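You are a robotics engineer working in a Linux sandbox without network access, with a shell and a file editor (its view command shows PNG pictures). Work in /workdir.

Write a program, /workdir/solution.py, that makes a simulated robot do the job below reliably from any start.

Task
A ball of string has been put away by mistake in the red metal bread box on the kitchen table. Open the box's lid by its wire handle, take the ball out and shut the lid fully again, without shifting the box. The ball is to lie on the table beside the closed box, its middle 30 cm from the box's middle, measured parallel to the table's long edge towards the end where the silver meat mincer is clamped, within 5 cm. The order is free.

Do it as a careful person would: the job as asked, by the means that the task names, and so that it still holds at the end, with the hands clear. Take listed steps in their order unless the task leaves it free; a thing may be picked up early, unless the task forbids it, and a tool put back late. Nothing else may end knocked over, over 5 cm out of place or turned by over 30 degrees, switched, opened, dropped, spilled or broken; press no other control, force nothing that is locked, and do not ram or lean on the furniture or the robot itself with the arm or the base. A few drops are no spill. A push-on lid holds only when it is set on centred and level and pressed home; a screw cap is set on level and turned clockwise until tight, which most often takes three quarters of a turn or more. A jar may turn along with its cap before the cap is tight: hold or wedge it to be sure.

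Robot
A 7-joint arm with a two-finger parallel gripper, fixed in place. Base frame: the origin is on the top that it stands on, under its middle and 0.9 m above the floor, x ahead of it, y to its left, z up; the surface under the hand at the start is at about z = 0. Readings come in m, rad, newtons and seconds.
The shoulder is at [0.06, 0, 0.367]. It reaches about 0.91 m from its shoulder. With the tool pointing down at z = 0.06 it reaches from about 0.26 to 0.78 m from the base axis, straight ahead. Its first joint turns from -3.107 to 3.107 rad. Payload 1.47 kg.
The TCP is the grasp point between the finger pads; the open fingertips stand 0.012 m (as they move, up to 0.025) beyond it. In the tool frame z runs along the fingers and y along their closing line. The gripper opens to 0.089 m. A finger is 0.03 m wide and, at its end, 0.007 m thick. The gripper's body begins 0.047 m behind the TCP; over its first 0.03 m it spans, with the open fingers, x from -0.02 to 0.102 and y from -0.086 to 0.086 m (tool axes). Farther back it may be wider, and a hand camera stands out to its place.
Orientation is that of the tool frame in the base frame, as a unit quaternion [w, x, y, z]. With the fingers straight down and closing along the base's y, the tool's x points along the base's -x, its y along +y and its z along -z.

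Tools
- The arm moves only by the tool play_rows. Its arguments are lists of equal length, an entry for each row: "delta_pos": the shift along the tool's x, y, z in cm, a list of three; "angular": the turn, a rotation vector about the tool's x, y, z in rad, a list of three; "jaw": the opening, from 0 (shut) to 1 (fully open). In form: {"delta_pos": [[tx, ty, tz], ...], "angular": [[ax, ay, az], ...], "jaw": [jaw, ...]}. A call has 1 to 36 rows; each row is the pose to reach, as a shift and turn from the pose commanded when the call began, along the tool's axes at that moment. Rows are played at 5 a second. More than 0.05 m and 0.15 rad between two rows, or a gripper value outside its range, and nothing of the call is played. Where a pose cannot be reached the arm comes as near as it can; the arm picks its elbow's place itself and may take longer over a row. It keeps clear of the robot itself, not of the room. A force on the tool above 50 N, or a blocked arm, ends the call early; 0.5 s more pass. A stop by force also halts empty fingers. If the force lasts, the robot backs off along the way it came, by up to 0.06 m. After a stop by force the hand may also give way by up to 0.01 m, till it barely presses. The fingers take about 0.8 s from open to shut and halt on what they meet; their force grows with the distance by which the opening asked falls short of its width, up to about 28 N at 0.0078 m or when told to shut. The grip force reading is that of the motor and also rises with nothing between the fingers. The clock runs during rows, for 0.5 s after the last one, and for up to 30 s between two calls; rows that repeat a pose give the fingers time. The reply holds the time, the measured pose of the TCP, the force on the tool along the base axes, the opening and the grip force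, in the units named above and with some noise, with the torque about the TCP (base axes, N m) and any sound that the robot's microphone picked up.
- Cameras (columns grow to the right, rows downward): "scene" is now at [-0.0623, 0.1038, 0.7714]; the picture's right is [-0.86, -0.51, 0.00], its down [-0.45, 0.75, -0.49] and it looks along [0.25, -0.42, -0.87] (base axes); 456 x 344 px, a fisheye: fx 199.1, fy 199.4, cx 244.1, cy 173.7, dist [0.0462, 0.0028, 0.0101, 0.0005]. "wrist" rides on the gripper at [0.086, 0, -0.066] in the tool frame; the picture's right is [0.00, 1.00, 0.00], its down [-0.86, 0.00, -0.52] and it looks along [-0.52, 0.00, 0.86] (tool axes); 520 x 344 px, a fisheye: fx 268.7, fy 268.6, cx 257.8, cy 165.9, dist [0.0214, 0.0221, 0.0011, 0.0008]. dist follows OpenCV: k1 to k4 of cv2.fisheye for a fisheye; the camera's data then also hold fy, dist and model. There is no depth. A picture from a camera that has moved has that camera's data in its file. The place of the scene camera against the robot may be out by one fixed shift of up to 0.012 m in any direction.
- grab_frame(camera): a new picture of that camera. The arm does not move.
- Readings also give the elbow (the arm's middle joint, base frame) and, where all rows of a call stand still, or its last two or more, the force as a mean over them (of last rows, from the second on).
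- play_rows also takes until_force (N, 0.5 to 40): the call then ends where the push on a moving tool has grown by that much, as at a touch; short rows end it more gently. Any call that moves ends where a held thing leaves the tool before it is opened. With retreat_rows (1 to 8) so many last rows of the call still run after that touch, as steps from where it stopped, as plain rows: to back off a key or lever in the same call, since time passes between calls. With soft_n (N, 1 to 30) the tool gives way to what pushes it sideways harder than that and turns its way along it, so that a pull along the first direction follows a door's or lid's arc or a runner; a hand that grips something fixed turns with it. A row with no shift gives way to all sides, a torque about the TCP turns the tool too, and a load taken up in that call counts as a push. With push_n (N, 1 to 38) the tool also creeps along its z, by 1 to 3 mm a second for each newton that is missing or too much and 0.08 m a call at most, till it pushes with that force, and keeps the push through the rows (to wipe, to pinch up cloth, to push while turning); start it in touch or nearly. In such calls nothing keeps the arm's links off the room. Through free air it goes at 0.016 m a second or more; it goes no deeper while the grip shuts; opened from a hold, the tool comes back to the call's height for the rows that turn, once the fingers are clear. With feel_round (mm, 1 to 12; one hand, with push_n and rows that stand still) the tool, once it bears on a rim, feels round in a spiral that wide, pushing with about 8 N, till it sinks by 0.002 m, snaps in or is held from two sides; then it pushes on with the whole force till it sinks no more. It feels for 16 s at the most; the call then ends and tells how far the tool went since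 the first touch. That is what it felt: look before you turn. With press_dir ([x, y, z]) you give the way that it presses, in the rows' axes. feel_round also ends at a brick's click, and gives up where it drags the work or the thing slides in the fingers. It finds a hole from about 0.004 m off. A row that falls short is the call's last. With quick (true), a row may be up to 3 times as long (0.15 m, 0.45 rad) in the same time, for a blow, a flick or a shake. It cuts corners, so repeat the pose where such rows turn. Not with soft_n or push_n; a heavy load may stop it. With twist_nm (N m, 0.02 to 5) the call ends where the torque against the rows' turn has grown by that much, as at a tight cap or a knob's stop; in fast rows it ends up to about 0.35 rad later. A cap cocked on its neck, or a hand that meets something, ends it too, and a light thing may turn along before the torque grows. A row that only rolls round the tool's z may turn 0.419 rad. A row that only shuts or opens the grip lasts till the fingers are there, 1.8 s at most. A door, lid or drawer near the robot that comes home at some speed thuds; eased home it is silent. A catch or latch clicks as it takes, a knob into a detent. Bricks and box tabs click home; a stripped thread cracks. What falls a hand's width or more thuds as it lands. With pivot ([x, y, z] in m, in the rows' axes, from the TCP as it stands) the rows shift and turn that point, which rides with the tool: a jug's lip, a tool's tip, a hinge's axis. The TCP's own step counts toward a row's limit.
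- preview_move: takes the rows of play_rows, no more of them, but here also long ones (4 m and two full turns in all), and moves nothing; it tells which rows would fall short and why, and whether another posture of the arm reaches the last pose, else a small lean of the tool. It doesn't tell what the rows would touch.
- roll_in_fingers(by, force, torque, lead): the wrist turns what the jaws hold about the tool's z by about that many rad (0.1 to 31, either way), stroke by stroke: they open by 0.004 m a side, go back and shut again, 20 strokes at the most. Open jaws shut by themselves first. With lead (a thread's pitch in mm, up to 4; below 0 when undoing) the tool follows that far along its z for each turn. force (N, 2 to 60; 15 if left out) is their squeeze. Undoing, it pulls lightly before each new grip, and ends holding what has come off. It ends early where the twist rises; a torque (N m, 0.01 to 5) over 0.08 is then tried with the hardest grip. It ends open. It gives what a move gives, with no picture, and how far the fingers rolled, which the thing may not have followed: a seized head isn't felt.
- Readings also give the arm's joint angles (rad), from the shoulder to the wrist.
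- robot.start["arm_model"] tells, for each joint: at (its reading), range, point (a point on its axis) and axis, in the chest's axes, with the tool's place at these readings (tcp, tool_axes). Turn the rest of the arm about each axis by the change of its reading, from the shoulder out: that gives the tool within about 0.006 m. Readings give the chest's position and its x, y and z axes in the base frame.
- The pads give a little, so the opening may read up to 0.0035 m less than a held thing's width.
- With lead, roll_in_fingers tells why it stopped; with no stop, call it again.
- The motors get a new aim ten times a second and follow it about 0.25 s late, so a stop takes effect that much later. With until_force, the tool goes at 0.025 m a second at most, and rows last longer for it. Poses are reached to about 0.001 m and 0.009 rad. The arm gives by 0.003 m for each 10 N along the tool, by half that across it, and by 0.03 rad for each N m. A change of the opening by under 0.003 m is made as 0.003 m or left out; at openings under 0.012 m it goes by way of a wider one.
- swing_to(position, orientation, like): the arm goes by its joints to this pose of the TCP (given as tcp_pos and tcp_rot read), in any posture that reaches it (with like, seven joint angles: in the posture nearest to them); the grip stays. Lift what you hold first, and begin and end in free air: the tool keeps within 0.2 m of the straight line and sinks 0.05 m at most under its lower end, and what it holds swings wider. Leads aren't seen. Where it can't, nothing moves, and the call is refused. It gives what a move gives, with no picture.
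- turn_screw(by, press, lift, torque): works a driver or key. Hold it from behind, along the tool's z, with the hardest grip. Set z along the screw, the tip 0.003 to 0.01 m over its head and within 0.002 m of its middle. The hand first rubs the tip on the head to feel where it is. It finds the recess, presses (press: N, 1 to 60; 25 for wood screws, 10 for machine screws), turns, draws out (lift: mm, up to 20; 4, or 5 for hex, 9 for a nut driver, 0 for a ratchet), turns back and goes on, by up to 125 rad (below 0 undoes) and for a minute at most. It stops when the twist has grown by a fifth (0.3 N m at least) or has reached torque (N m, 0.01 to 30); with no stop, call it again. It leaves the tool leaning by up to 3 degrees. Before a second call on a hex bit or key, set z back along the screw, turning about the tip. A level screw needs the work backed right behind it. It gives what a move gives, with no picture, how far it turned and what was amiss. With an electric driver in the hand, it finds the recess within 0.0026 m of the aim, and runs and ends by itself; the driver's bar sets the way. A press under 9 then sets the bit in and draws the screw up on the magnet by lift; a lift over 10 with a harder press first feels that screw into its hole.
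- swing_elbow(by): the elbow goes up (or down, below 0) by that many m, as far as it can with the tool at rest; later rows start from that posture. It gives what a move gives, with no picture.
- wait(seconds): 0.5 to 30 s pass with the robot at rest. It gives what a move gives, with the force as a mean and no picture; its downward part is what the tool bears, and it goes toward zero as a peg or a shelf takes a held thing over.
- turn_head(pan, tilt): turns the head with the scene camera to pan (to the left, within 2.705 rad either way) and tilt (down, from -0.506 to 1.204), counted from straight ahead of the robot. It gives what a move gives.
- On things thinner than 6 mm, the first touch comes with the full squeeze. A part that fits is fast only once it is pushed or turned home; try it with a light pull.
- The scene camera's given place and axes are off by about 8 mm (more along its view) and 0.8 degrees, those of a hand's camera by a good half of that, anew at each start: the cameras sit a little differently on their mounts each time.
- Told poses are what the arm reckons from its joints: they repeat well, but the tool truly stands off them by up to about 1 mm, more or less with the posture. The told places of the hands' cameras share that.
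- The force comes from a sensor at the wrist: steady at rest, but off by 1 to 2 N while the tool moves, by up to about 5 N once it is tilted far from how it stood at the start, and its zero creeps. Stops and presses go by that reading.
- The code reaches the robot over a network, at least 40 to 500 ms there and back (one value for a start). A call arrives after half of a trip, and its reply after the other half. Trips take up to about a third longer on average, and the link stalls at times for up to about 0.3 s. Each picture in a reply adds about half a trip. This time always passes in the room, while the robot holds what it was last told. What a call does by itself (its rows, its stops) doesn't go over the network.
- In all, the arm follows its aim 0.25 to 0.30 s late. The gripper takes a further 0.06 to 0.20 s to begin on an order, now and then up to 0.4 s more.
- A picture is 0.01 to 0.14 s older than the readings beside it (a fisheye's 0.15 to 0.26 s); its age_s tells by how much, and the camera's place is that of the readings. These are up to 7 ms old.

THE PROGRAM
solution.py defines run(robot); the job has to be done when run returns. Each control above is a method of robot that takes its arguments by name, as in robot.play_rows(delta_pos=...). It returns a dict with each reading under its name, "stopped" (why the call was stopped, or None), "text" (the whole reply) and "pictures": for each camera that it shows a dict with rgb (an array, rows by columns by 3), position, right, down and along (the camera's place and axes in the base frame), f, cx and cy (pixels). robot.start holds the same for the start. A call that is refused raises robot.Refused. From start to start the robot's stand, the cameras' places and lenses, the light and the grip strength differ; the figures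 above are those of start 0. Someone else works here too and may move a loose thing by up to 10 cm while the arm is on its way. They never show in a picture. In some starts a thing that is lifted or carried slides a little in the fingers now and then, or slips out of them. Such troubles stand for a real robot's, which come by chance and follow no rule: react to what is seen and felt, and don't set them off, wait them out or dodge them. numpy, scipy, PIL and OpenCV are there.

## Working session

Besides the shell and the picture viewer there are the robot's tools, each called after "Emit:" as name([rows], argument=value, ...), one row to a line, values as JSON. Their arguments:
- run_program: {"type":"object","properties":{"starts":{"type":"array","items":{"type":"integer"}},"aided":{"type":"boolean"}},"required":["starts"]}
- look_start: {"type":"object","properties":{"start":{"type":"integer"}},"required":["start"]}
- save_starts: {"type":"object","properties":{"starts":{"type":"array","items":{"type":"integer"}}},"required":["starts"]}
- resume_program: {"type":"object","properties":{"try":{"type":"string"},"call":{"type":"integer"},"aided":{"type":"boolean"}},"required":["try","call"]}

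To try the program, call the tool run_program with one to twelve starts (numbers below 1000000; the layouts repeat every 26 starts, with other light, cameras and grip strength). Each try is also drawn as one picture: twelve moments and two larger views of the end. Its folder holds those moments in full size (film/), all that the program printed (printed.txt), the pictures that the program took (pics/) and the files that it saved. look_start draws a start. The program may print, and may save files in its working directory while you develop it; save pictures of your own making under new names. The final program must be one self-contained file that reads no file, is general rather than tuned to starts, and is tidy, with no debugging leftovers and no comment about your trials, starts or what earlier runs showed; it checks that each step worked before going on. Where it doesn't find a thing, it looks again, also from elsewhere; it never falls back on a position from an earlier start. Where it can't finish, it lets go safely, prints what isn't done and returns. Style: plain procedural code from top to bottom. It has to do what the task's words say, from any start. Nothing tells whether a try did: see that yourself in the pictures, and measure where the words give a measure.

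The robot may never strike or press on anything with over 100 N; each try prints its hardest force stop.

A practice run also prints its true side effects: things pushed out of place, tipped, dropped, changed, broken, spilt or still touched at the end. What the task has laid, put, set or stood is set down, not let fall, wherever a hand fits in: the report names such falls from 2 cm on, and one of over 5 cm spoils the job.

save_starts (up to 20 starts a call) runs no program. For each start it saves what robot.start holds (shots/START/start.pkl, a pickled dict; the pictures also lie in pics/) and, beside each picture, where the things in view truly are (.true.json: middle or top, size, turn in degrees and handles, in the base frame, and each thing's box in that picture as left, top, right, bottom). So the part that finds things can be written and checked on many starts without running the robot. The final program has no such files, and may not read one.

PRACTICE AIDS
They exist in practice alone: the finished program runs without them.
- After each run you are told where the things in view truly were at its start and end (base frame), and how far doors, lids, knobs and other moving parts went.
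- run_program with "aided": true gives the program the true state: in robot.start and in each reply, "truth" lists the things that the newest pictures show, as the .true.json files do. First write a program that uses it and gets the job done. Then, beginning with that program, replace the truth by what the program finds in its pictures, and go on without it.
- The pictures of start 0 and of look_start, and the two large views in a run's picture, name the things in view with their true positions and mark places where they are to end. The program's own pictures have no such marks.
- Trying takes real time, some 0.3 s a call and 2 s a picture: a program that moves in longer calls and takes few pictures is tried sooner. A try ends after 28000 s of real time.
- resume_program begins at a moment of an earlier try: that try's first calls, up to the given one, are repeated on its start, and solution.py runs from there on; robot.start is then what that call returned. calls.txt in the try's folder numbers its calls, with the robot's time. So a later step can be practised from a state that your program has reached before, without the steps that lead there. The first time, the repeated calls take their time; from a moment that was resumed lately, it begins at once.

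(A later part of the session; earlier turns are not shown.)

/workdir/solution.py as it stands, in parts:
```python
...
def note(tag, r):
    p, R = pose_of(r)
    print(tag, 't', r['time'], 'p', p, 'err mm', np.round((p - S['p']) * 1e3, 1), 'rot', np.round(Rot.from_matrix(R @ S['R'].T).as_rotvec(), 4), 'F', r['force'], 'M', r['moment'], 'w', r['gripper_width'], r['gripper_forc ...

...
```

```bash
cd /workdir/runs; for s in 0 8 10; do echo == $s; grep -v "mean force" 005_start$s/printed.txt | grep -v "^{" | sed -e 's/ rot \[[^]]*\]//; s/ M \[[^]]*\]//; s/ p \[[^]]*\]//; s/err mm//; s/None//; s/\[\]$//; s/ \+/ /g' | cut -c1-170 | head -42; done
```

```text
== 0
up t 1.2 [-0.4 -0.1 0.1] F [-0.5, 0.2, -0.1] w 0.0888 0.1 q [-0.827, -0.337, 0.089, 2.084, 0.03, 1.391, 2.393] 
view t 4.6 [-0.3 -0.4 -0.2] F [0.0, 0.4, -0.2] w 0.0888 0.1 q [-1.138, 0.124, -0.272, 1.63, 0.033, 1.389, 2.51] 
view2 t 7.5 [ 0.5 0.6 -0.2] F [-0.4, 0.7, 0.1] w 0.0888 0.0 q [-1.119, 0.23, -0.274, 1.92, 0.138, 0.934, 2.463] 
view3 t 12.0 [ 0.7 -0.3 0.5] F [0.5, 0.5, 0.8] w 0.0888 0.1 q [-1.279, 0.094, -0.215, 2.101, 0.379, 0.712, 0.604] 
pre t 15.3 [-0.1 -0.6 -0.2] F [-0.2, -0.1, 0.7] w 0.0267 0.0 q [-1.573, 0.394, -0.019, 2.382, 1.957, 0.585, -1.082] 
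in t 19.4 [ 0.4 -0.5 0.4] F [-0.1, 0.4, 0.8] w 0.0267 0.0 q [-1.511, 0.576, -0.009, 2.231, 2.079, 0.572, -1.15] 
shut t 21.7 [-0.1 -0.1 0.2] F [-0.9, 1.1, 1.0] w 0.0079 27.9 q [-1.511, 0.576, -0.009, 2.232, 2.079, 0.574, -1.15] 
arc t 24.7 [-0.9 0.6 -0.4] F [-2.2, 3.6, -1.7] w 0.0079 28.1 q [-1.484, 0.424, 0.054, 2.227, 1.829, 0.405, -0.813] 
arc t 27.7 [-0.1 -0. 0.4] F [-2.4, 1.8, -0.6] w 0.0079 27.5 q [-1.391, 0.365, 0.051, 2.157, 1.442, 0.319, -0.333] 
arc t 30.8 [ 0.1 -0. 0.3] F [-1.5, 0.5, 1.2] w 0.0076 27.7 q [-1.229, 0.412, -0.066, 2.004, 1.011, 0.351, 0.171] 
arc t 33.8 [ 0. -0.2 -0.1] F [-1.1, -0.9, -1.0] w 0.0079 27.7 q [-1.094, 0.562, -0.192, 1.738, 0.759, 0.475, 0.504] 
open t 36.2 [ 0.1 -0.1 -0.1] F [0.1, 0.3, 0.7] w 0.0267 0.1 q [-1.094, 0.562, -0.192, 1.738, 0.759, 0.475, 0.504] 
back t 37.6 [0.2 0.3 0.2] F [-0.2, 0.1, 0.2] w 0.0267 0.1 q [-1.073, 0.429, -0.237, 1.822, 0.709, 0.525, 0.534] 
view5 t 42.2 [0.9 0.3 0.8] F [0.1, -0.1, 0.6] w 0.0888 0.1 q [-0.78, 0.209, -0.642, 2.096, 0.435, 0.7, 2.218] 
b-pre t 44.8 [-0.8 -0.5 0.2] F [0.1, 0.3, 0.5] w 0.0888 0.1 q [-0.963, 0.464, -0.375, 2.028, 1.026, 0.44, 1.766] 
b-pre2 t 47.9 [ 0.6 -0.7 0.7] F [0.2, 0.3, 0.7] w 0.0888 0.0 q [-1.026, 0.731, -0.262, 1.827, 1.189, 0.374, 1.663] 
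b-in t 52.2 [-0.1 -0.4 0.2] F [-0.4, 0.3, 0.7] w 0.0888 0.0 q [-1.052, 0.92, -0.211, 1.66, 1.239, 0.342, 1.642] 
grip t 56.0 [-0. -0.3 0.3] F [0.0, 0.4, 0.9] w 0.0561 27.8 q [-1.054, 0.92, -0.211, 1.66, 1.237, 0.346, 1.635] 
lift t 58.6 [ 0.8 -0.4 0.3] F [0.0, 0.0, 0.0] w 0.0561 27.9 q [-1.047, 0.873, -0.222, 1.702, 1.229, 0.353, 1.639] 
out t 60.9 [0.2 0.2 0.9] F [0.0, 0.3, 0.3] w 0.0561 27.7 q [-1.18, 0.703, -0.122, 1.969, 1.424, 0.288, 1.312] 
carry t 64.9 [0.2 0.1 0.7] F [0.2, 0.3, 0.2] w 0.0561 27.5 q [-1.396, 0.429, -0.237, 2.466, 1.759, 0.44, 0.627] 
down t 69.1 [ 0.1 -0.9 6.1] F [0.0, 0.4, 1.0] w 0.0561 28.0 stopped in row 12: the force on the tool changed by as much as was asked; the commanded pose now lies on the r
 ODD ["stopped in row 12: the force on the tool changed by as much as was asked; the commanded pose now lies on the row's line, as far along as the tool got"] ['stopped',
release t 71.6 [ 0.1 -0.1 -0.1] F [0.0, 0.3, 0.4] w 0.0884 0.1 q [-1.401, 0.506, -0.239, 2.428, 1.82, 0.469, 0.564] 
up t 73.5 [-0.6 1.5 0.4] F [0.0, 0.4, 0.2] w 0.0884 0.1 q [-1.333, 0.049, -0.323, 2.621, 1.192, 0.401, 1.171] 
view6 t 76.6 [-1.4 0.4 0.8] F [-0.4, 0.0, 0.6] w 0.0884 0.0 q [-1.182, 0.082, -0.264, 2.185, 0.291, 0.686, 2.281] 
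pre t 81.2 [-2.3 -0.5 0.7] F [-0.6, 0.2, 0.2] w 0.0267 0.0 q [-1.386, 0.389, 0.101, 1.855, 0.487, 0.475, 0.667] 
in t 85.2 [-0.9 0.2 1.7] F [-0.3, 0.3, 0.5] w 0.0267 0.0 q [-1.358, 0.545, 0.112, 1.772, 0.504, 0.394, 0.654] 
shut t 87.0 [-1.2 0.1 1.7] F [0.5, -0.5, 1.2] w 0.0079 28.0 q [-1.36, 0.545, 0.112, 1.772, 0.504, 0.394, 0.653] 
arc t 90.1 [-0.8 -0.3 2.3] F [0.4, -1.8, 3.2] w 0.0079 28.0 q [-1.562, 0.421, 0.29, 2.026, 0.756, 0.26, 0.337] 
arc t 93.1 [-1.3 0.3 2.1] F [-0.4, -0.3, 3.6] w 0.0079 28.0 q [-1.909, 0.424, 0.616, 2.182, 1.127, 0.134, -0.138] 
arc t 96.1 [-1.4 0.4 1. ] F [-3.0, -1.3, 2.3] w 0.0079 28.4 q [-2.183, 0.581, 0.836, 2.187, 1.705, 0.054, -0.888] 
arc t 99.2 [-1.1 0. 0.9] F [-2.5, -0.3, 1.5] w 0.0076 28.2 q [-2.115, 0.665, 0.627, 2.18, 2.072, 0.25, -1.367] 
home t 103.9 [-0.1 -1. 6.3] F [-1.3, -0.7, 1.4] w 0.0079 27.8 stopped in row 19: the force on the tool changed by as much as was asked; the commanded pose now lies on the
 ODD ["stopped in row 19: the force on the tool changed by as much as was asked; the commanded pose now lies on the row's line, as far along as the tool got"] ['stopped',
open t 107.0 [0.7 0.6 0.2] F [0.2, 0.4, 0.9] w 0.0264 0.1 q [-2.087, 0.691, 0.572, 2.178, 2.121, 0.304, -1.436] 
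back t 108.5 [ 1.5 0.8 -0.1] F [0.0, 0.1, 0.8] w 0.0264 0.1 q [-2.201, 0.534, 0.639, 2.32, 1.986, 0.323, -1.285] 
end t 112.5 [ 0. -0.3 0.4] F [-0.3, 0.0, 0.8] w 0.0888 0.1 q [-2.133, 0.747, 1.175, 1.417, 2.457, -1.426, -0.176] 
== 8
up t 1.2 [ 0.3 0.1 -0.4] F [0.1, 0.3, -0.7] w 0.0889 0.0 q [-1.936, -0.059, -0.049, 1.813, -0.002, 1.388, 1.157] 
view t 4.1 [ 0.3 -0.5 -0.7] F [0.2, 0.1, -0.5] w 0.0889 0.1 q [-1.585, 0.192, 0.37, 1.553, -0.073, 1.407, 2.721] 
view2 t 5.8 [ 0.3 0.1 -0.9] F [0.2, 0.1, 0.1] w 0.0889 0.0 q [-1.534, 0.295, 0.316, 1.841, -0.068, 0.946, 2.733] 
view3 t 9.3 [-0.2 0.2 0.2] F [-0.5, -0.2, -0.1] w 0.0889 0.1 q [-1.838, 0.136, 0.504, 2.082, 0.187, 0.651, 0.874] 
pre t 11.5 [-0.7 0.4 0. ] F [-1.1, -0.7, 0.1] w 0.0269 0.2 q [-2.621, 1.187, 1.237, 2.513, 0.668, -0.56, -0.312] 
in t 14.4 [-0.3 -0.4 -1. ] F [-0.8, -0.5, 0.0] w 0.0269 0.0 q [-2.45, 1.318, 1.138, 2.346, 0.588, -0.597, -0.302] 
shut t 15.7 [ 0.7 -0.9 0.4] F [1.5, -2.6, 1.5] w 0.008 28.1 q [-2.449, 1.321, 1.141, 2.347, 0.583, -0.607, -0.3] 
arc t 18.3 [0.1 0.6 0.2] F [-1.4, 0.5, -3.6] w 0.008 27.0 q [-2.325, 0.988, 1.19, 2.288, 0.922, -0.45, -0.281] 
arc t 20.8 [0.2 0.6 0.5] F [0.3, -0.3, -3.0] w 0.008 28.1 q [-1.806, 0.503, 0.684, 2.145, 1.127, -0.017, -0.056] 
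arc t 23.4 [0.2 0.6 0.7] F [0.0, 2.7, -0.5] w 0.0077 27.9 q [-1.344, 0.466, 0.194, 1.972, 0.709, 0.211, 0.501] 
arc t 26.0 [0.4 0.5 0.5] F [1.1, 2.1, -0.7] w 0.008 27.9 q [-1.147, 0.618, -0.009, 1.66, 0.494, 0.407, 0.791] 
open t 28.1 [0.4 0.4 0.5] F [-0.6, -0.3, 0.2] w 0.0269 0.0 q [-1.148, 0.618, -0.009, 1.662, 0.496, 0.405, 0.789] 
back t 29.2 [-0.2 -0.5 0.2] F [-0.6, -0.4, 0.0] w 0.0269 0.0 q [-1.148, 0.485, -0.031, 1.747, 0.487, 0.457, 0.792] 
view5 t 32.7 [-0.6 -0.1 -0.5] F [-0.2, -0.3, 0.0] w 0.0889 0.1 q [-0.78, 0.251, -0.511, 2.039, 0.391, 0.684, 2.388] 
b-pre t 34.1 [-0. -0.6 -0.6] F [-0.4, -0.4, 0.0] w 0.0889 0.1 q [-0.995, 0.496, -0.204, 1.976, 0.862, 0.344, 2.002] 
b-pre2 t 36.4 [-0.2 -0.1 -0.3] F [-0.5, -0.3, -0.1] w 0.0889 0.0 q [-1.044, 0.768, -0.112, 1.766, 0.962, 0.269, 1.927] 
b-in t 39.5 [-0.8 -0.4 -0.4] F [-0.5, -0.3, -0.2] w 0.0889 0.1 q [-1.052, 0.963, -0.084, 1.585, 0.977, 0.244, 1.927] 
grip t 41.7 [-1. -0.3 -0.5] F [-0.4, -0.2, 0.1] w 0.056 27.5 q [-1.054, 0.963, -0.084, 1.585, 0.977, 0.244, 1.925] 
lift t 43.2 [-0.5 -0.5 -0.6] F [-0.3, -0.2, -0.5] w 0.056 27.2 q [-1.051, 0.916, -0.089, 1.63, 0.979, 0.25, 1.922] 
out t 45.0 [ 0.1 -0.4 -0.1] F [-0.3, 0.2, -0.2] w 0.056 27.5 q [-1.278, 0.745, 0.14, 1.929, 1.175, 0.093, 1.58] 
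carry t 48.5 [-0.6 0.5 0.6] F [-0.3, -0.1, -0.3] w 0.056 27.9 q [-1.672, 0.443, 0.239, 2.424, 2.002, 0.209, 0.482] 
down t 51.7 [ 0.1 -0.5 6.2] F [-0.3, 0.0, 0.3] w 0.056 28.1 stopped in row 12: the force on the tool changed by as much as was asked; the commanded pose now lies on the r
 ODD ["stopped in row 12: the force on the tool changed by as much as was asked; the commanded pose now lies on the row's line, as far along as the tool got"] ['stopped',
release t 53.0 [ 0. 0. -0.1] F [-0.4, -0.1, 0.0] w 0.0886 0.1 q [-1.632, 0.515, 0.187, 2.382, 2.089, 0.236, 0.38] 
up t 54.4 [ 0.1 0.4 -0.2] F [-0.3, -0.7, 0.5] w 0.0886 0.0 q [-1.696, 0.052, 0.284, 2.632, 1.309, 0.262, 1.262] 
view6 t 56.5 [-0.7 -0.1 -1. ] F [0.2, -0.2, 0.2] w 0.0886 0.0 q [-1.532, 0.129, 0.241, 2.14, 0.157, 0.654, 2.519] 
pre t 60.0 [ 0.2 -0.4 -1.7] F [-0.4, -0.2, 0.1] w 0.0262 0.1 q [-1.686, 0.531, 0.564, 1.777, -0.108, 0.428, 1.189] 
in t 62.9 [-0.3 0.1 -0.6] F [-0.3, -0.3, 0.1] w 0.0262 0.1 q [-1.573, 0.679, 0.473, 1.677, -0.157, 0.365, 1.225] 
shut t 64.1 [ 0. -0.1 -0.3] F [1.4, -1.7, 0.5] w 0.008 28.0 q [-1.573, 0.679, 0.473, 1.676, -0.157, 0.365, 1.223] 
arc t 66.7 [-0.1 -0.2 0. ] F [1.0, -1.7, 2.5] w 0.0077 28.0 q [-1.803, 0.567, 0.621, 2.002, -0.127, 0.143, 1.133] 
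arc t 69.2 [-0.2 0.2 0.1] F [-0.3, -0.5, 3.6] w 0.008 27.3 q [-2.009, 0.569, 0.74, 2.243, -0.127, -0.082, 1.03] 
arc t 71.8 [-0.6 0.3 -1.5] F [-2.6, 0.7, 0.1] w 0.008 27.5 q [-2.115, 0.689, 0.737, 2.381, -0.197, -0.307, 0.941] 
arc t 74.4 [-0. -0.3 -0.2] F [-0.2, -2.2, 0.2] w 0.0077 28.1 q [-2.135, 0.897, 0.651, 2.4, -0.29, -0.513, 0.838] 
home t 78.5 [ 0.7 -1.5 6.4] F [0.1, -0.6, 1.2] w 0.008 27.3 stopped in row 18: the force on the tool changed by as much as was asked; the commanded pose now lies on the r
 ODD ["stopped in row 18: the force on the tool changed by as much as was asked; the commanded pose now lies on the row's line, as far along as the tool got"] ['stopped',
open t 79.8 [-0.1 0. -0.1] F [-0.7, -0.4, 0.3] w 0.0262 0.0 q [-2.143, 0.958, 0.634, 2.388, -0.323, -0.552, 0.815] 
back t 81.0 [-0.1 0.9 0.4] F [-0.7, -0.4, 0.1] w 0.0262 0.0 q [-2.29, 0.82, 0.698, 2.529, -0.38, -0.515, 0.855] 
end t 84.5 [-0.5 0.3 0.5] F [0.5, 0.0, 0.2] w 0.0889 0.1 q [-1.923, 0.002, 0.597, 2.028, -0.005, 1.115, 2.604] 
== 10
up t 1.4 [-0.8 0.5 -0.2] F [-0.3, 0.0, 0.1] w 0.0887 0.0 q [-0.714, -0.344, 0.099, 2.089, 0.033, 1.391, 2.515] 
view t 4.8 [-0.1 -0.3 -0.1] F [-0.3, -0.1, 0.4] w 0.0887 0.0 q [-1.033, 0.37, -0.248, 1.304, 0.091, 1.482, 2.653] 
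view2 t 7.7 [ 0. -0.3 0.6] F [-0.1, -0.1, 0.3] w 0.0887 0.0 q [-1.049, 0.435, -0.195, 1.627, 0.145, 1.014, 2.632] 
view3 t 12.2 [ 0.6 0.1 -0.1] F [0.5, -0.1, 0.0] w 0.0887 0.0 q [-1.307, 0.255, 0.007, 1.902, 0.267, 0.698, 0.871] 
pre t 15.5 [0.7 0.2 0.2] F [1.5, -0.2, 0.1] w 0.0261 0.0 q [-1.778, 0.559, 0.471, 2.161, 2.25, 0.271, -1.297] 
in t 19.5 [0.4 0.1 0. ] F [1.6, -0.3, 0.0] w 0.0261 0.1 q [-1.639, 0.735, 0.379, 1.977, 2.323, 0.265, -1.358] 
shut t 21.8 [0.5 0.2 0.3] F [1.7, 0.2, 2.0] w 0.0081 27.8 q [-1.639, 0.733, 0.377, 1.979, 2.325, 0.269, -1.36] 
arc t 24.9 [-0.5 0.9 0.7] F [-1.3, 1.7, -2.5] w 0.0081 28.1 q [-1.784, 0.7, 0.661, 1.909, 2.065, -0.033, -1.1] 
arc t 27.9 [-0.3 -0. 2.5] F [-1.0, 2.8, -0.2] w 0.0081 27.9 q [-1.939, 1.004, 1.131, 1.599, 1.946, -0.55, -1.223] 
arc t 30.9 [-0.2 -0. 2. ] F [0.1, -0.1, 0.1] w 0.0081 27.9 q [-1.651, 1.234, 1.248, 0.974, 2.002, -0.915, -1.524] 
arc t 32.6 [-36. 35.6 -6.3] F [-1.4, -1.6, 0.4] w 0.0081 28.2 q [-1.459, 1.4, 1.539, 0.569, 1.749, -1.122, -1.682] 
 ODD ['out of reach, approached as far as the arm can: row 3 (row 3: the arm is stretched; short by 0.008 m and 0.0 rad)'] ['stopped', 'text', 'out of reach, approached a
open t 35.2 [0. 0. 0.] F [1.0, -0.4, -0.1] w 0.0267 0.0 q [-1.466, 1.4, 1.538, 0.581, 1.749, -1.121, -1.676] 
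back t 36.5 [-18.2 17.8 -45.2] F [1.1, -0.7, -0.2] w 0.0267 0.1 q [-1.429, 1.415, 1.602, 0.506, 1.696, -1.148, -1.712] 
 ODD ['out of reach, approached as far as the arm can: row 1 (row 1: the arm is stretched; short by 0.024 m and 0.017 rad)'] ['stopped', 'text', 'out of reach, approached
view5 t 41.0 [0.5 0.7 0.5] F [0.6, -0.1, 0.0] w 0.0887 0.1 q [-1.656, 1.311, 1.595, 0.918, 1.745, -1.484, 0.065] 
b-pre t 43.5 [0.4 0. 0.5] F [0.2, -0.5, 0.3] w 0.0887 0.1 q [-1.676, 1.435, 1.546, 0.993, 1.644, -1.157, 0.115] 
b-pre2 t 46.1 [-9.2 11.5 26.1] F [1.3, 0.1, -0.2] w 0.0887 0.0 q [-1.417, 1.555, 1.585, 0.503, 1.632, -1.126, -0.145] 
 ODD ['out of reach, approached as far as the arm can: row 5 (row 5: the arm is stretched; short by 0.004 m and 0.0 rad)'] ['stopped', 'text', 'out of reach, approached a
b-in t 48.6 [-27. 30. 72.8] F [0.7, -0.5, 0.0] w 0.0887 0.1 q [-1.414, 1.573, 1.602, 0.497, 1.607, -1.114, -0.145] 
 ODD ['out of reach, approached as far as the arm can: row 2 (row 2: the arm is stretched; short by 0.01 m and 0.0 rad)'] ['stopped', 'text', 'out of reach, approached as
grip t 51.9 [-0.2 1. -0.2] F [0.9, -0.2, 0.6] w 0.0 22.7 q [-1.415, 1.574, 1.613, 0.508, 1.59, -1.121, -0.133] 
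lift t 54.3 [0. 0.3 0. ] F [0.5, -0.5, 0.3] w 0.0 22.6 q [-1.532, 1.55, 1.595, 0.742, 1.566, -1.133, -0.002] 
out t 55.9 [-0.2 0.5 -0.6] F [0.7, -0.4, -0.2] w 0.0 22.6 q [-1.822, 1.52, 1.553, 1.272, 1.501, -1.112, 0.269] 
carry t 59.9 [1. 0.6 0.2] F [0.9, -0.6, -0.2] w 0.0 22.5 q [-2.59, 1.529, 1.581, 2.311, 1.36, -1.145, 0.565] 

down t 64.2 [0.5 0.6 0.1] F [0.4, -0.9, 0.5] w 0.0 23.1 q [-2.59, 1.553, 1.517, 2.313, 1.293, -1.115, 0.576] 
release t 66.9 [0.4 0.5 0. ] F [0.7, -0.6, -0.1] w 0.0887 0.2 q [-2.59, 1.559, 1.518, 2.311, 1.292, -1.121, 0.576] 
up t 68.8 [0.7 0.6 0. ] F [1.0, -0.5, -0.3] w 0.0887 0.0 q [-2.576, 1.44, 1.808, 2.244, 1.593, -1.258, 0.51] 
view6 t 71.7 [-0.1 -0. -0.5] F [0.1, -0.8, 0.1] w 0.0887 0.1 q [-1.815, 1.225, 1.543, 1.168, 1.864, -1.424, 0.157] 
pre t 75.2 [-46.5 48.2 -3.4] F [0.8, -0.7, -0.5] w 0.0267 0.1 q [-1.4, 1.321, 1.609, 0.483, 1.648, -1.388, -1.018] 
 ODD ['out of reach, approached as far as the arm can: row 9 (row 9: the arm is stretched; short by 0.011 m and 0.105 rad)'] ['stopped', 'text', 'out of reach, approached
in t 77.1 [-66.7 68.4 44.8] F [0.6, -0.5, -0.1] w 0.0267 0.0 q [-1.405, 1.323, 1.607, 0.496, 1.649, -1.382, -1.025] 
 ODD ['out of reach, approached as far as the arm can: row 1 (row 1: the arm is stretched; short by 0.008 m and 0.052 rad)'] ['stopped', 'text', 'out of reach, approached
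Traceback (most recent call last):
 File "solution.py", line 125, in run
 play(robot, [at(76)], 0, 'shut')
 ~~~~^^^^^^^^^^^^^^^^^^^^^^^^^^^^
```

View /workdir/runs/005_start8/film.png

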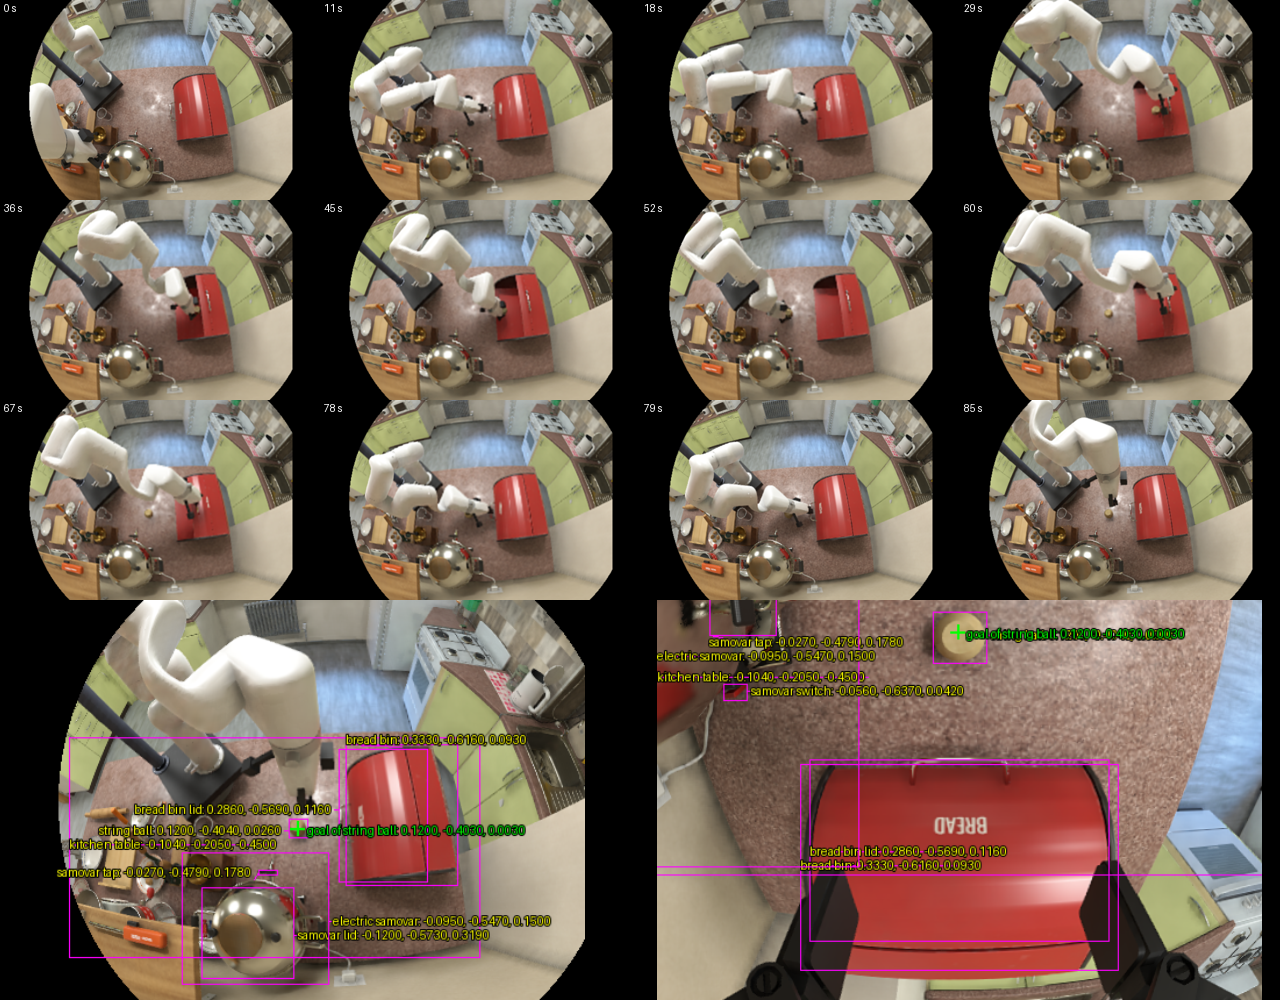

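```bash
cd /workdir; cat > dev/kin.py <<'EOF'
import pickle,re,numpy as np
from scipy.spatial.transform import Rotation as Rot
M=pickle.load(open('/workdir/shots/0/start.pkl','rb'))['arm_model']
AT=np.array(M['at']);PT=np.array(M['point'])+[0,0,0.367];AX=np.array(M['axis']);AX/=np.linalg.norm(AX,axis=1)[:,None]
TCP=np.array(M['tcp'])+[0,0,0.367];TA=Rot.from_matrix(np.array(M['tool_axes']).T).as_matrix();RG=np.array(M['range'])
def rod(a,t):
    K=np.array([[0,-a[2],a[1]],[a[2],0,-a[0]],[-a[1],a[0],0]]);return np.eye(3)+np.sin(t)*K+(1-np.cos(t))*K@K
def fk(q):
    R=np.eye(3);t=np.zeros(3);ps=[];ax=[]
    for i in range(7):
        ps.append(R@PT[i]+t);ax.append(R@AX[i])
        Q=rod(AX[i],q[i]-AT[i]); t=t+R@(PT[i]-Q@PT[i]); R=R@Q
    p=R@TCP+t;ps=np.array(ps);ax=np.array(ax)
    J=np.vstack([np.cross(ax,p-ps).T,ax.T])
    return p,R@TA,J,ps
def ik(q,p,R,W=np.ones(7),n=6):
    q=np.array(q,float)
    for _ in range(n):
        p0,R0,J,_=fk(q);e=np.r_[p-p0,Rot.from_matrix(R@R0.T).as_rotvec()]
        A=J/W; q=q+A.T@np.linalg.solve(A@J.T+1e-7*np.eye(6),e)
    return q
def follow(q,p,R,N=20,W=np.ones(7)):
    p0,R0,_,_=fk(q);v=Rot.from_matrix(R0.T@R).as_rotvec()
    for k in range(1,N+1): q=ik(q,p0+(p-p0)*k/N,R0@Rot.from_rotvec(v*k/N).as_matrix(),W,2)
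    return q
if __name__=='__main__':
    np.set_printoptions(precision=2,suppress=True,linewidth=200)
    for s in (0,10):
        qs=[(l.split()[0],np.array(eval(re.search(r' q (\[[^]]*\])',l).group(1)))) for l in open(f'/workdir/runs/005_start{s}/printed.txt') if ' q [' in l]
        for (t0,a),(t1,b) in zip(qs[:22],qs[1:]):
            p,R,J,_=fk(b);c=follow(a,p,R);nul=np.linalg.svd(J)[2][-1];nul*=np.sign(nul[2])
            if np.abs(a-b).max()>.03: print(s,t1,b,'dev %.2f'%((b-c)@nul),'null',nul)
EOF
python3 dev/kin.py
```

```text
0 view [-1.14  0.12 -0.27  1.63  0.03  1.39  2.51] dev -0.03 null [-0.67 -0.02  0.73  0.   -0.1  -0.    0.07]
0 view2 [-1.12  0.23 -0.27  1.92  0.14  0.93  2.46] dev -0.03 null [-0.66 -0.04  0.71  0.01 -0.21 -0.02  0.15]
0 view3 [-1.28  0.09 -0.21  2.1   0.38  0.71  0.6 ] dev -0.06 null [-0.69 -0.02  0.71  0.01 -0.1  -0.02  0.07]
0 pre [-1.57  0.39 -0.02  2.38  1.96  0.58 -1.08] dev 0.10 null [-0.68  0.    0.69 -0.03 -0.03 -0.22 -0.12]
0 in [-1.51  0.58 -0.01  2.23  2.08  0.57 -1.15] dev -0.02 null [-0.65  0.01  0.66 -0.05 -0.03 -0.29 -0.22]
0 arc [-1.48  0.42  0.05  2.23  1.83  0.41 -0.81] dev 0.02 null [-0.66  0.02  0.7  -0.03 -0.05 -0.24 -0.11]
0 arc [-1.39  0.36  0.05  2.16  1.44  0.32 -0.33] dev -0.01 null [-0.65  0.01  0.71  0.01 -0.19 -0.21  0.05]
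0 arc [-1.23  0.41 -0.07  2.    1.01  0.35  0.17] dev -0.00 null [-0.59 -0.03  0.65  0.05 -0.37 -0.19  0.21]
0 arc [-1.09  0.56 -0.19  1.74  0.76  0.47  0.5 ] dev -0.00 null [-0.51 -0.06  0.61  0.06 -0.5  -0.18  0.28]
0 back [-1.07  0.43 -0.24  1.82  0.71  0.53  0.53] dev -0.00 null [-0.56 -0.07  0.65  0.04 -0.41 -0.15  0.25]
0 view5 [-0.78  0.21 -0.64  2.1   0.43  0.7   2.22] dev 0.06 null [-0.65 -0.11  0.69  0.02 -0.25 -0.07  0.17]
0 b-pre [-0.96  0.46 -0.38  2.03  1.03  0.44  1.77] dev -0.01 null [-0.57 -0.11  0.64  0.05 -0.39 -0.22  0.21]
0 b-pre2 [-1.03  0.73 -0.26  1.83  1.19  0.37  1.66] dev -0.01 null [-0.5  -0.1   0.61  0.05 -0.48 -0.31  0.21]
0 b-in [-1.05  0.92 -0.21  1.66  1.24  0.34  1.64] dev -0.00 null [-0.46 -0.09  0.58  0.06 -0.54 -0.33  0.2 ]
0 lift [-1.05  0.87 -0.22  1.7   1.23  0.35  1.64] dev -0.00 null [-0.47 -0.09  0.59  0.05 -0.52 -0.33  0.2 ]
0 out [-1.18  0.7  -0.12  1.97  1.42  0.29  1.31] dev 0.04 null [-0.57 -0.05  0.65  0.03 -0.36 -0.34  0.1 ]
0 carry [-1.4   0.43 -0.24  2.47  1.76  0.44  0.63] dev -0.04 null [-0.68 -0.06  0.68 -0.02 -0.06 -0.26 -0.08]
0 down [-1.4   0.5  -0.24  2.43  1.84  0.46  0.55] dev -0.01 null [-0.67 -0.07  0.66 -0.03 -0.05 -0.3  -0.13]
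10 view [-1.03  0.37 -0.25  1.3   0.09  1.48  2.65] dev -0.04 null [-0.56 -0.05  0.76  0.   -0.28 -0.02  0.17]
10 view2 [-1.05  0.43 -0.2   1.63  0.14  1.01  2.63] dev 0.04 null [-0.58 -0.05  0.7   0.01 -0.35 -0.03  0.22]
10 view3 [-1.31  0.26  0.01  1.9   0.27  0.7   0.87] dev -0.07 null [-0.64 -0.    0.69  0.01 -0.27 -0.04  0.18]
10 pre [-1.78  0.56  0.47  2.16  2.25  0.27 -1.3 ] dev 0.09 null [-0.57  0.18  0.58 -0.09  0.19 -0.26 -0.44]
10 in [-1.64  0.73  0.38  1.98  2.32  0.27 -1.36] dev -0.03 null [-0.52  0.16  0.54 -0.1   0.22 -0.27 -0.53]
10 arc [-1.78  0.7   0.66  1.91  2.06 -0.03 -1.1 ] dev 0.05 null [-0.3   0.19  0.34 -0.16  0.46 -0.23 -0.68]
10 arc [-1.94  1.    1.13  1.6   1.95 -0.55 -1.22] dev 0.03 null [-0.19  0.3   0.44  0.11 -0.66 -0.29  0.39]
10 arc [-1.65  1.23  1.25  0.97  2.   -0.92 -1.52] dev 0.00 null [-0.12  0.26  0.59  0.08 -0.68 -0.25  0.22]
10 arc [-1.46  1.4   1.54  0.57  1.75 -1.12 -1.68] dev 0.35 null [-0.03  0.18  0.67  0.07 -0.69 -0.19  0.09]
10 back [-1.43  1.42  1.6   0.51  1.7  -1.15 -1.71] dev 0.07 null [-0.04  0.16  0.67  0.1  -0.69 -0.17  0.09]
10 view5 [-1.66  1.31  1.59  0.92  1.75 -1.48  0.07] dev 0.27 null [-0.    0.31  0.63  0.03 -0.64 -0.31  0.08]
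10 b-pre [-1.68  1.44  1.55  0.99  1.64 -1.16  0.12] dev -0.03 null [-0.01  0.33  0.62  0.01 -0.63 -0.33  0.04]
10 b-pre2 [-1.42  1.55  1.58  0.5   1.63 -1.13 -0.14] dev 0.03 null [-0.02  0.16  0.68  0.06 -0.69 -0.18  0.05]
10 lift [-1.53  1.55  1.59  0.74  1.57 -1.13 -0.  ] dev 0.00 null [ 0.01  0.25  0.66 -0.   -0.66 -0.26 -0.  ]
10 out [-1.82  1.52  1.55  1.27  1.5  -1.11  0.27] dev -0.01 null [-0.    0.43  0.57 -0.01 -0.56 -0.41 -0.05]
10 carry [-2.59  1.53  1.58  2.31  1.36 -1.15  0.56] dev 0.04 null [ 0.02  0.68  0.23 -0.05 -0.27 -0.61 -0.18]
10 down [-2.59  1.55  1.52  2.31  1.29 -1.11  0.58] dev -0.00 null [-0.02  0.68  0.24 -0.06 -0.23 -0.6  -0.24]
```

```bash
cd /workdir; cat > dev/plan.py <<'EOF'
from kin import *
np.set_printoptions(precision=2,suppress=True,linewidth=200)
UP=np.array([0,0,1.]);a=np.array([1,1,0])/2**.5;n=np.cross(UP,a)
def tool(z,x):
    x=x-z*(x@z);x/=np.linalg.norm(x);return np.column_stack([x,np.cross(z,x),z])
def aim(pitch,x):
    t=np.radians(pitch);return tool(-n*np.cos(t)-UP*np.sin(t),x)
def setj3(q,j3):
    p,R,_,_=fk(q)
    for _ in range(100):
        nul=np.linalg.svd(fk(q)[2])[2][-1];nul*=np.sign(nul[2])
        q=ik(q+nul*np.clip(j3-q[2],-.05,.05),p,R,n=2)
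    return q
for piv in ([.294,-.647],[.364,-.647],[.4,-.682]):
  P=lambda u,v,z:np.r_[piv,0]+u*n+v*a+z*UP
  def at(deg,back=.012):
    th=np.radians(12.1+deg);R=aim(45+deg*25/78,-a)
    return P(.2056*np.cos(th),0,.01+.2056*np.sin(th))-back*R[:,2],R
  for j3 in (-.4,-.8):
    q=follow(AT,P(.2,0,.42),aim(90,n)); q=setj3(q,j3); print('layout',piv,j3,q)
    seq=[('v3',P(.19,-.03,.3),aim(70,-a)),('pre',*at(0,.07)),('in',*at(0))]+[('arc',*at(d)) for d in (19,38,57,76)]+[('back',*at(76,.06)),('v5',P(.17,0,.26),aim(75,n)),
      ('bpre',P(.035,0,.036)-.16*aim(63,n)[:,2],aim(63,n)),('bin',P(.035,0,.036)-.009*aim(63,n)[:,2],aim(63,n)),('place',P(.348,0,.035),aim(63,n)),('up',P(.348,0,.15),aim(63,n)),('v6',P(.2,0,.27),aim(75,n)),('pre',*at(76,.07))]+[('arc',*at(d)) for d in (76,57,38,19,0)]+[('back',*at(0,.06)),('end',P(.27,0,.33),aim(90,n))]
    o=[]
    for t,p,R in seq:
        q=follow(q,p,R);o.append(q)
        if t in('in','bin','place','end') and 0: print(t,q)
    o=np.array(o)
    for j in (0,2,3,5,6): print('  j%d'%(j+1),' '.join('%5.2f'%x for x in o[:,j]))
print('    ',' '.join('%5s'%s[0] for s in seq))
EOF
cd dev; python3 plan.py
```

```text
layout [0.294, -0.647] -0.4 [-1.02  0.13 -0.4   1.63  0.05  1.39  2.5 ]
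  j1 -1.13 -1.37 -1.34 -1.27 -1.15 -0.98 -0.92 -0.90 -0.56 -0.80 -0.93 -1.17 -1.08 -0.93 -1.11 -1.12 -1.24 -1.49 -1.68 -1.72 -1.78 -1.69
  j3 -0.37 -0.23 -0.19 -0.16 -0.20 -0.35 -0.43 -0.47 -0.88 -0.56 -0.38 -0.46 -0.57 -0.51 -0.21 -0.18 -0.06  0.17  0.28  0.20  0.20  0.21
  j4  2.10  2.39  2.24  2.22  2.14  1.94  1.59  1.63  2.08  2.01  1.65  2.44  2.61  2.18  1.65  1.60  1.96  2.17  2.21  2.22  2.35  2.08
  j6  0.72  0.66  0.66  0.44  0.37  0.49  0.72  0.78  0.74  0.52  0.45  0.57  0.41  0.69  0.74  0.66  0.42  0.26  0.28  0.49  0.51  1.10
  j7  0.59 -1.05 -1.10 -0.71 -0.12  0.39  0.68  0.71  2.15  1.70  1.59  0.60  1.13  2.26  0.82  0.80  0.51 -0.03 -0.76 -1.23 -1.14  2.44
layout [0.294, -0.647] -0.8 [-0.66  0.17 -0.8   1.63  0.12  1.4   2.45]
  j1 -0.79 -1.09 -1.08 -0.99 -0.88 -0.77 -0.77 -0.73 -0.32 -0.60 -0.77 -0.89 -0.69 -0.49 -0.85 -0.89 -0.94 -1.10 -1.22 -1.29 -1.32 -1.18
  j3 -0.72 -0.51 -0.45 -0.45 -0.49 -0.60 -0.65 -0.70 -1.17 -0.81 -0.59 -0.73 -0.97 -0.97 -0.53 -0.47 -0.40 -0.25 -0.21 -0.23 -0.26 -0.29
  j4  2.10  2.41  2.26  2.23  2.13  1.92  1.57  1.61  2.06  2.00  1.64  2.46  2.61  2.17  1.63  1.58  1.94  2.14  2.23  2.25  2.37  2.08
  j6  0.74  0.76  0.78  0.55  0.46  0.57  0.79  0.85  0.83  0.64  0.59  0.73  0.46  0.72  0.80  0.73  0.51  0.38  0.46  0.68  0.67  1.10
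  j7  0.55 -0.99 -1.01 -0.67 -0.16  0.30  0.59  0.62  2.01  1.64  1.57  0.66  1.11  2.18  0.70  0.66  0.37 -0.12 -0.70 -1.08 -1.05  2.46
layout [0.364, -0.647] -0.4 [-0.91  0.2  -0.4   1.55  0.08  1.41  2.61]
  j1 -1.05 -1.28 -1.24 -1.22 -1.10 -0.91 -0.87 -0.84 -0.48 -0.71 -0.85 -1.06 -1.03 -0.90 -1.10 -1.10 -1.22 -1.56 -2.24 -2.44 -2.58 -1.99
  j3 -0.31 -0.12 -0.11 -0.02 -0.09 -0.31 -0.40 -0.44 -0.85 -0.52 -0.35 -0.36 -0.39 -0.41 -0.10 -0.09  0.03  0.40  1.11  1.13  1.20  1.34
  j4  2.07  2.36  2.20  2.16  2.09  1.87  1.46  1.51  2.02  1.95  1.55  2.44  2.62  2.13  1.54  1.48  1.90  2.15  2.27  2.35  2.49  1.37
  j6  0.68  0.55  0.56  0.31  0.26  0.45  0.73  0.79  0.74  0.47  0.40  0.47  0.30  0.67  0.74  0.66  0.37  0.10 -0.36 -0.60 -0.57 -1.52
  j7  0.75 -1.09 -1.13 -0.71  0.04  0.57  0.84  0.85  2.28  1.87  1.79  0.62  1.21  2.42  1.00  0.99  0.76  0.28 -0.23 -0.27 -0.26  0.06
layout [0.364, -0.647] -0.8 [-0.57  0.25 -0.8   1.55  0.18  1.42  2.54]
  j1 -0.72 -0.99 -0.98 -0.94 -0.85 -0.72 -0.74 -0.70 -0.28 -0.54 -0.71 -0.77 -0.66 -0.50 -0.86 -0.89 -0.94 -1.16 -1.31 -1.32 -1.36 -1.12
  j3 -0.65 -0.41 -0.37 -0.33 -0.37 -0.53 -0.59 -0.64 -1.09 -0.75 -0.55 -0.64 -0.76 -0.82 -0.41 -0.36 -0.27 -0.03  0.07 -0.03 -0.03 -0.21
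  j4  2.07  2.38  2.22  2.17  2.08  1.85  1.45  1.50  2.00  1.93  1.54  2.46  2.62  2.13  1.52  1.46  1.87  2.10  2.15  2.19  2.33  2.03
  j6  0.70  0.65  0.67  0.42  0.36  0.53  0.79  0.84  0.81  0.58  0.52  0.61  0.34  0.70  0.79  0.72  0.44  0.24  0.28  0.53  0.53  1.11
  j7  0.70 -1.01 -1.01 -0.64 -0.01  0.47  0.75  0.77  2.16  1.80  1.75  0.71  1.20  2.34  0.87  0.85  0.59  0.06 -0.73 -1.17 -1.13  2.60
layout [0.4, -0.682] -0.4 [-0.92  0.38 -0.4   1.31  0.15  1.48  2.62]
  j1 -1.13 -1.49 -1.43 -1.49 -1.19 -0.98 -0.95 -0.94 -0.61 -0.79 -0.89 -1.23 -1.22 -0.98 -1.17 -1.16 -1.27 -1.55 -1.97 -2.16 -2.30 -0.69
  j3 -0.18  0.18  0.15  0.34  0.04 -0.22 -0.31 -0.33 -0.70 -0.44 -0.32 -0.11 -0.11 -0.29  0.02  0.02  0.12  0.40  0.80  0.88  0.95 -0.63
  j4  1.90  2.20  2.01  1.98  1.95  1.67  1.15  1.22  1.83  1.77  1.33  2.30  2.50  1.96  1.25  1.17  1.70  2.02  2.20  2.25  2.40  1.86
  j6  0.71  0.39  0.37  0.10  0.22  0.49  0.82  0.87  0.79  0.48  0.43  0.32  0.26  0.71  0.83  0.78  0.42  0.10 -0.24 -0.49 -0.47  1.14
  j7  0.83 -1.13 -1.19 -0.65  0.29  0.72  0.97  0.97  2.33  2.02  2.04  0.67  1.33  2.47  1.12  1.12  0.95  0.65  0.42  0.31  0.33  2.57
layout [0.4, -0.682] -0.8 [-0.65  0.46 -0.8   1.3   0.32  1.51  2.52]
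  j1 -0.82 -1.14 -1.11 -1.10 -0.95 -0.81 -0.85 -0.82 -0.44 -0.63 -0.78 -0.89 -0.82 -0.61 -0.95 -0.97 -1.00 -1.22 -1.61 -1.50 -1.57 -1.60
  j3 -0.52 -0.19 -0.17 -0.10 -0.24 -0.43 -0.49 -0.53 -0.92 -0.64 -0.50 -0.45 -0.51 -0.70 -0.31 -0.28 -0.20  0.07  0.48  0.24  0.27  0.79
  j4  1.89  2.23  2.05  2.01  1.93  1.65  1.14  1.21  1.82  1.75  1.31  2.33  2.49  1.94  1.24  1.15  1.67  1.96  1.97  2.00  2.15  0.97
  j6  0.74  0.52  0.52  0.30  0.32  0.56  0.87  0.92  0.86  0.58  0.52  0.48  0.33  0.76  0.88  0.82  0.48  0.21  0.04  0.34  0.35 -1.51
  j7  0.74 -0.98 -1.00 -0.54  0.17  0.62  0.89  0.89  2.23  1.95  1.98  0.79  1.30  2.35  0.98  0.98  0.73  0.30 -0.70 -1.24 -1.19 -0.18
        v3   pre    in   arc   arc   arc   arc  back    v5  bpre   bin place    up    v6   pre   arc   arc   arc   arc   arc  back   end
```

```bash
cd /workdir; cat > dev/logm.py <<'EOF'
import sys,pickle,cv2,numpy as np
# logm.py out cols scale run:tag,tag ...
out=sys.argv[1]; cols=int(sys.argv[2]); sc=float(sys.argv[3]); ims=[]
for spec in sys.argv[4:]:
    run,tags=spec.split(':'); L=pickle.load(open(f'/workdir/runs/{run}/log.pkl','rb'))
    for t,r in L:
        if t in tags.split(',') or tags=='*':
            for c,p in r['pictures'].items():
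                im=cv2.resize(np.ascontiguousarray(p['rgb'][:,:,::-1]),None,fx=sc,fy=sc,interpolation=cv2.INTER_CUBIC if sc>1 else cv2.INTER_AREA)
                cv2.putText(im,run+' '+t,(3,12),0,0.4,(0,255,255),1); ims.append(im)
h=max(i.shape[0] for i in ims);w=max(i.shape[1] for i in ims);rows=-(-len(ims)//cols)
M=np.zeros((rows*h,cols*w,3),np.uint8)
for k,i in enumerate(ims): M[k//cols*h:k//cols*h+i.shape[0],k%cols*w:k%cols*w+i.shape[1]]=i
cv2.imwrite(out,M)
EOF
python3 dev/logm.py /tmp/a.png 4 0.9 005_start8:v1,v2,v3,v4,v6,v7,b1,b2,b3,b4,b5,b6,b7,b8,c1,c2
```

```text
(no output)
```

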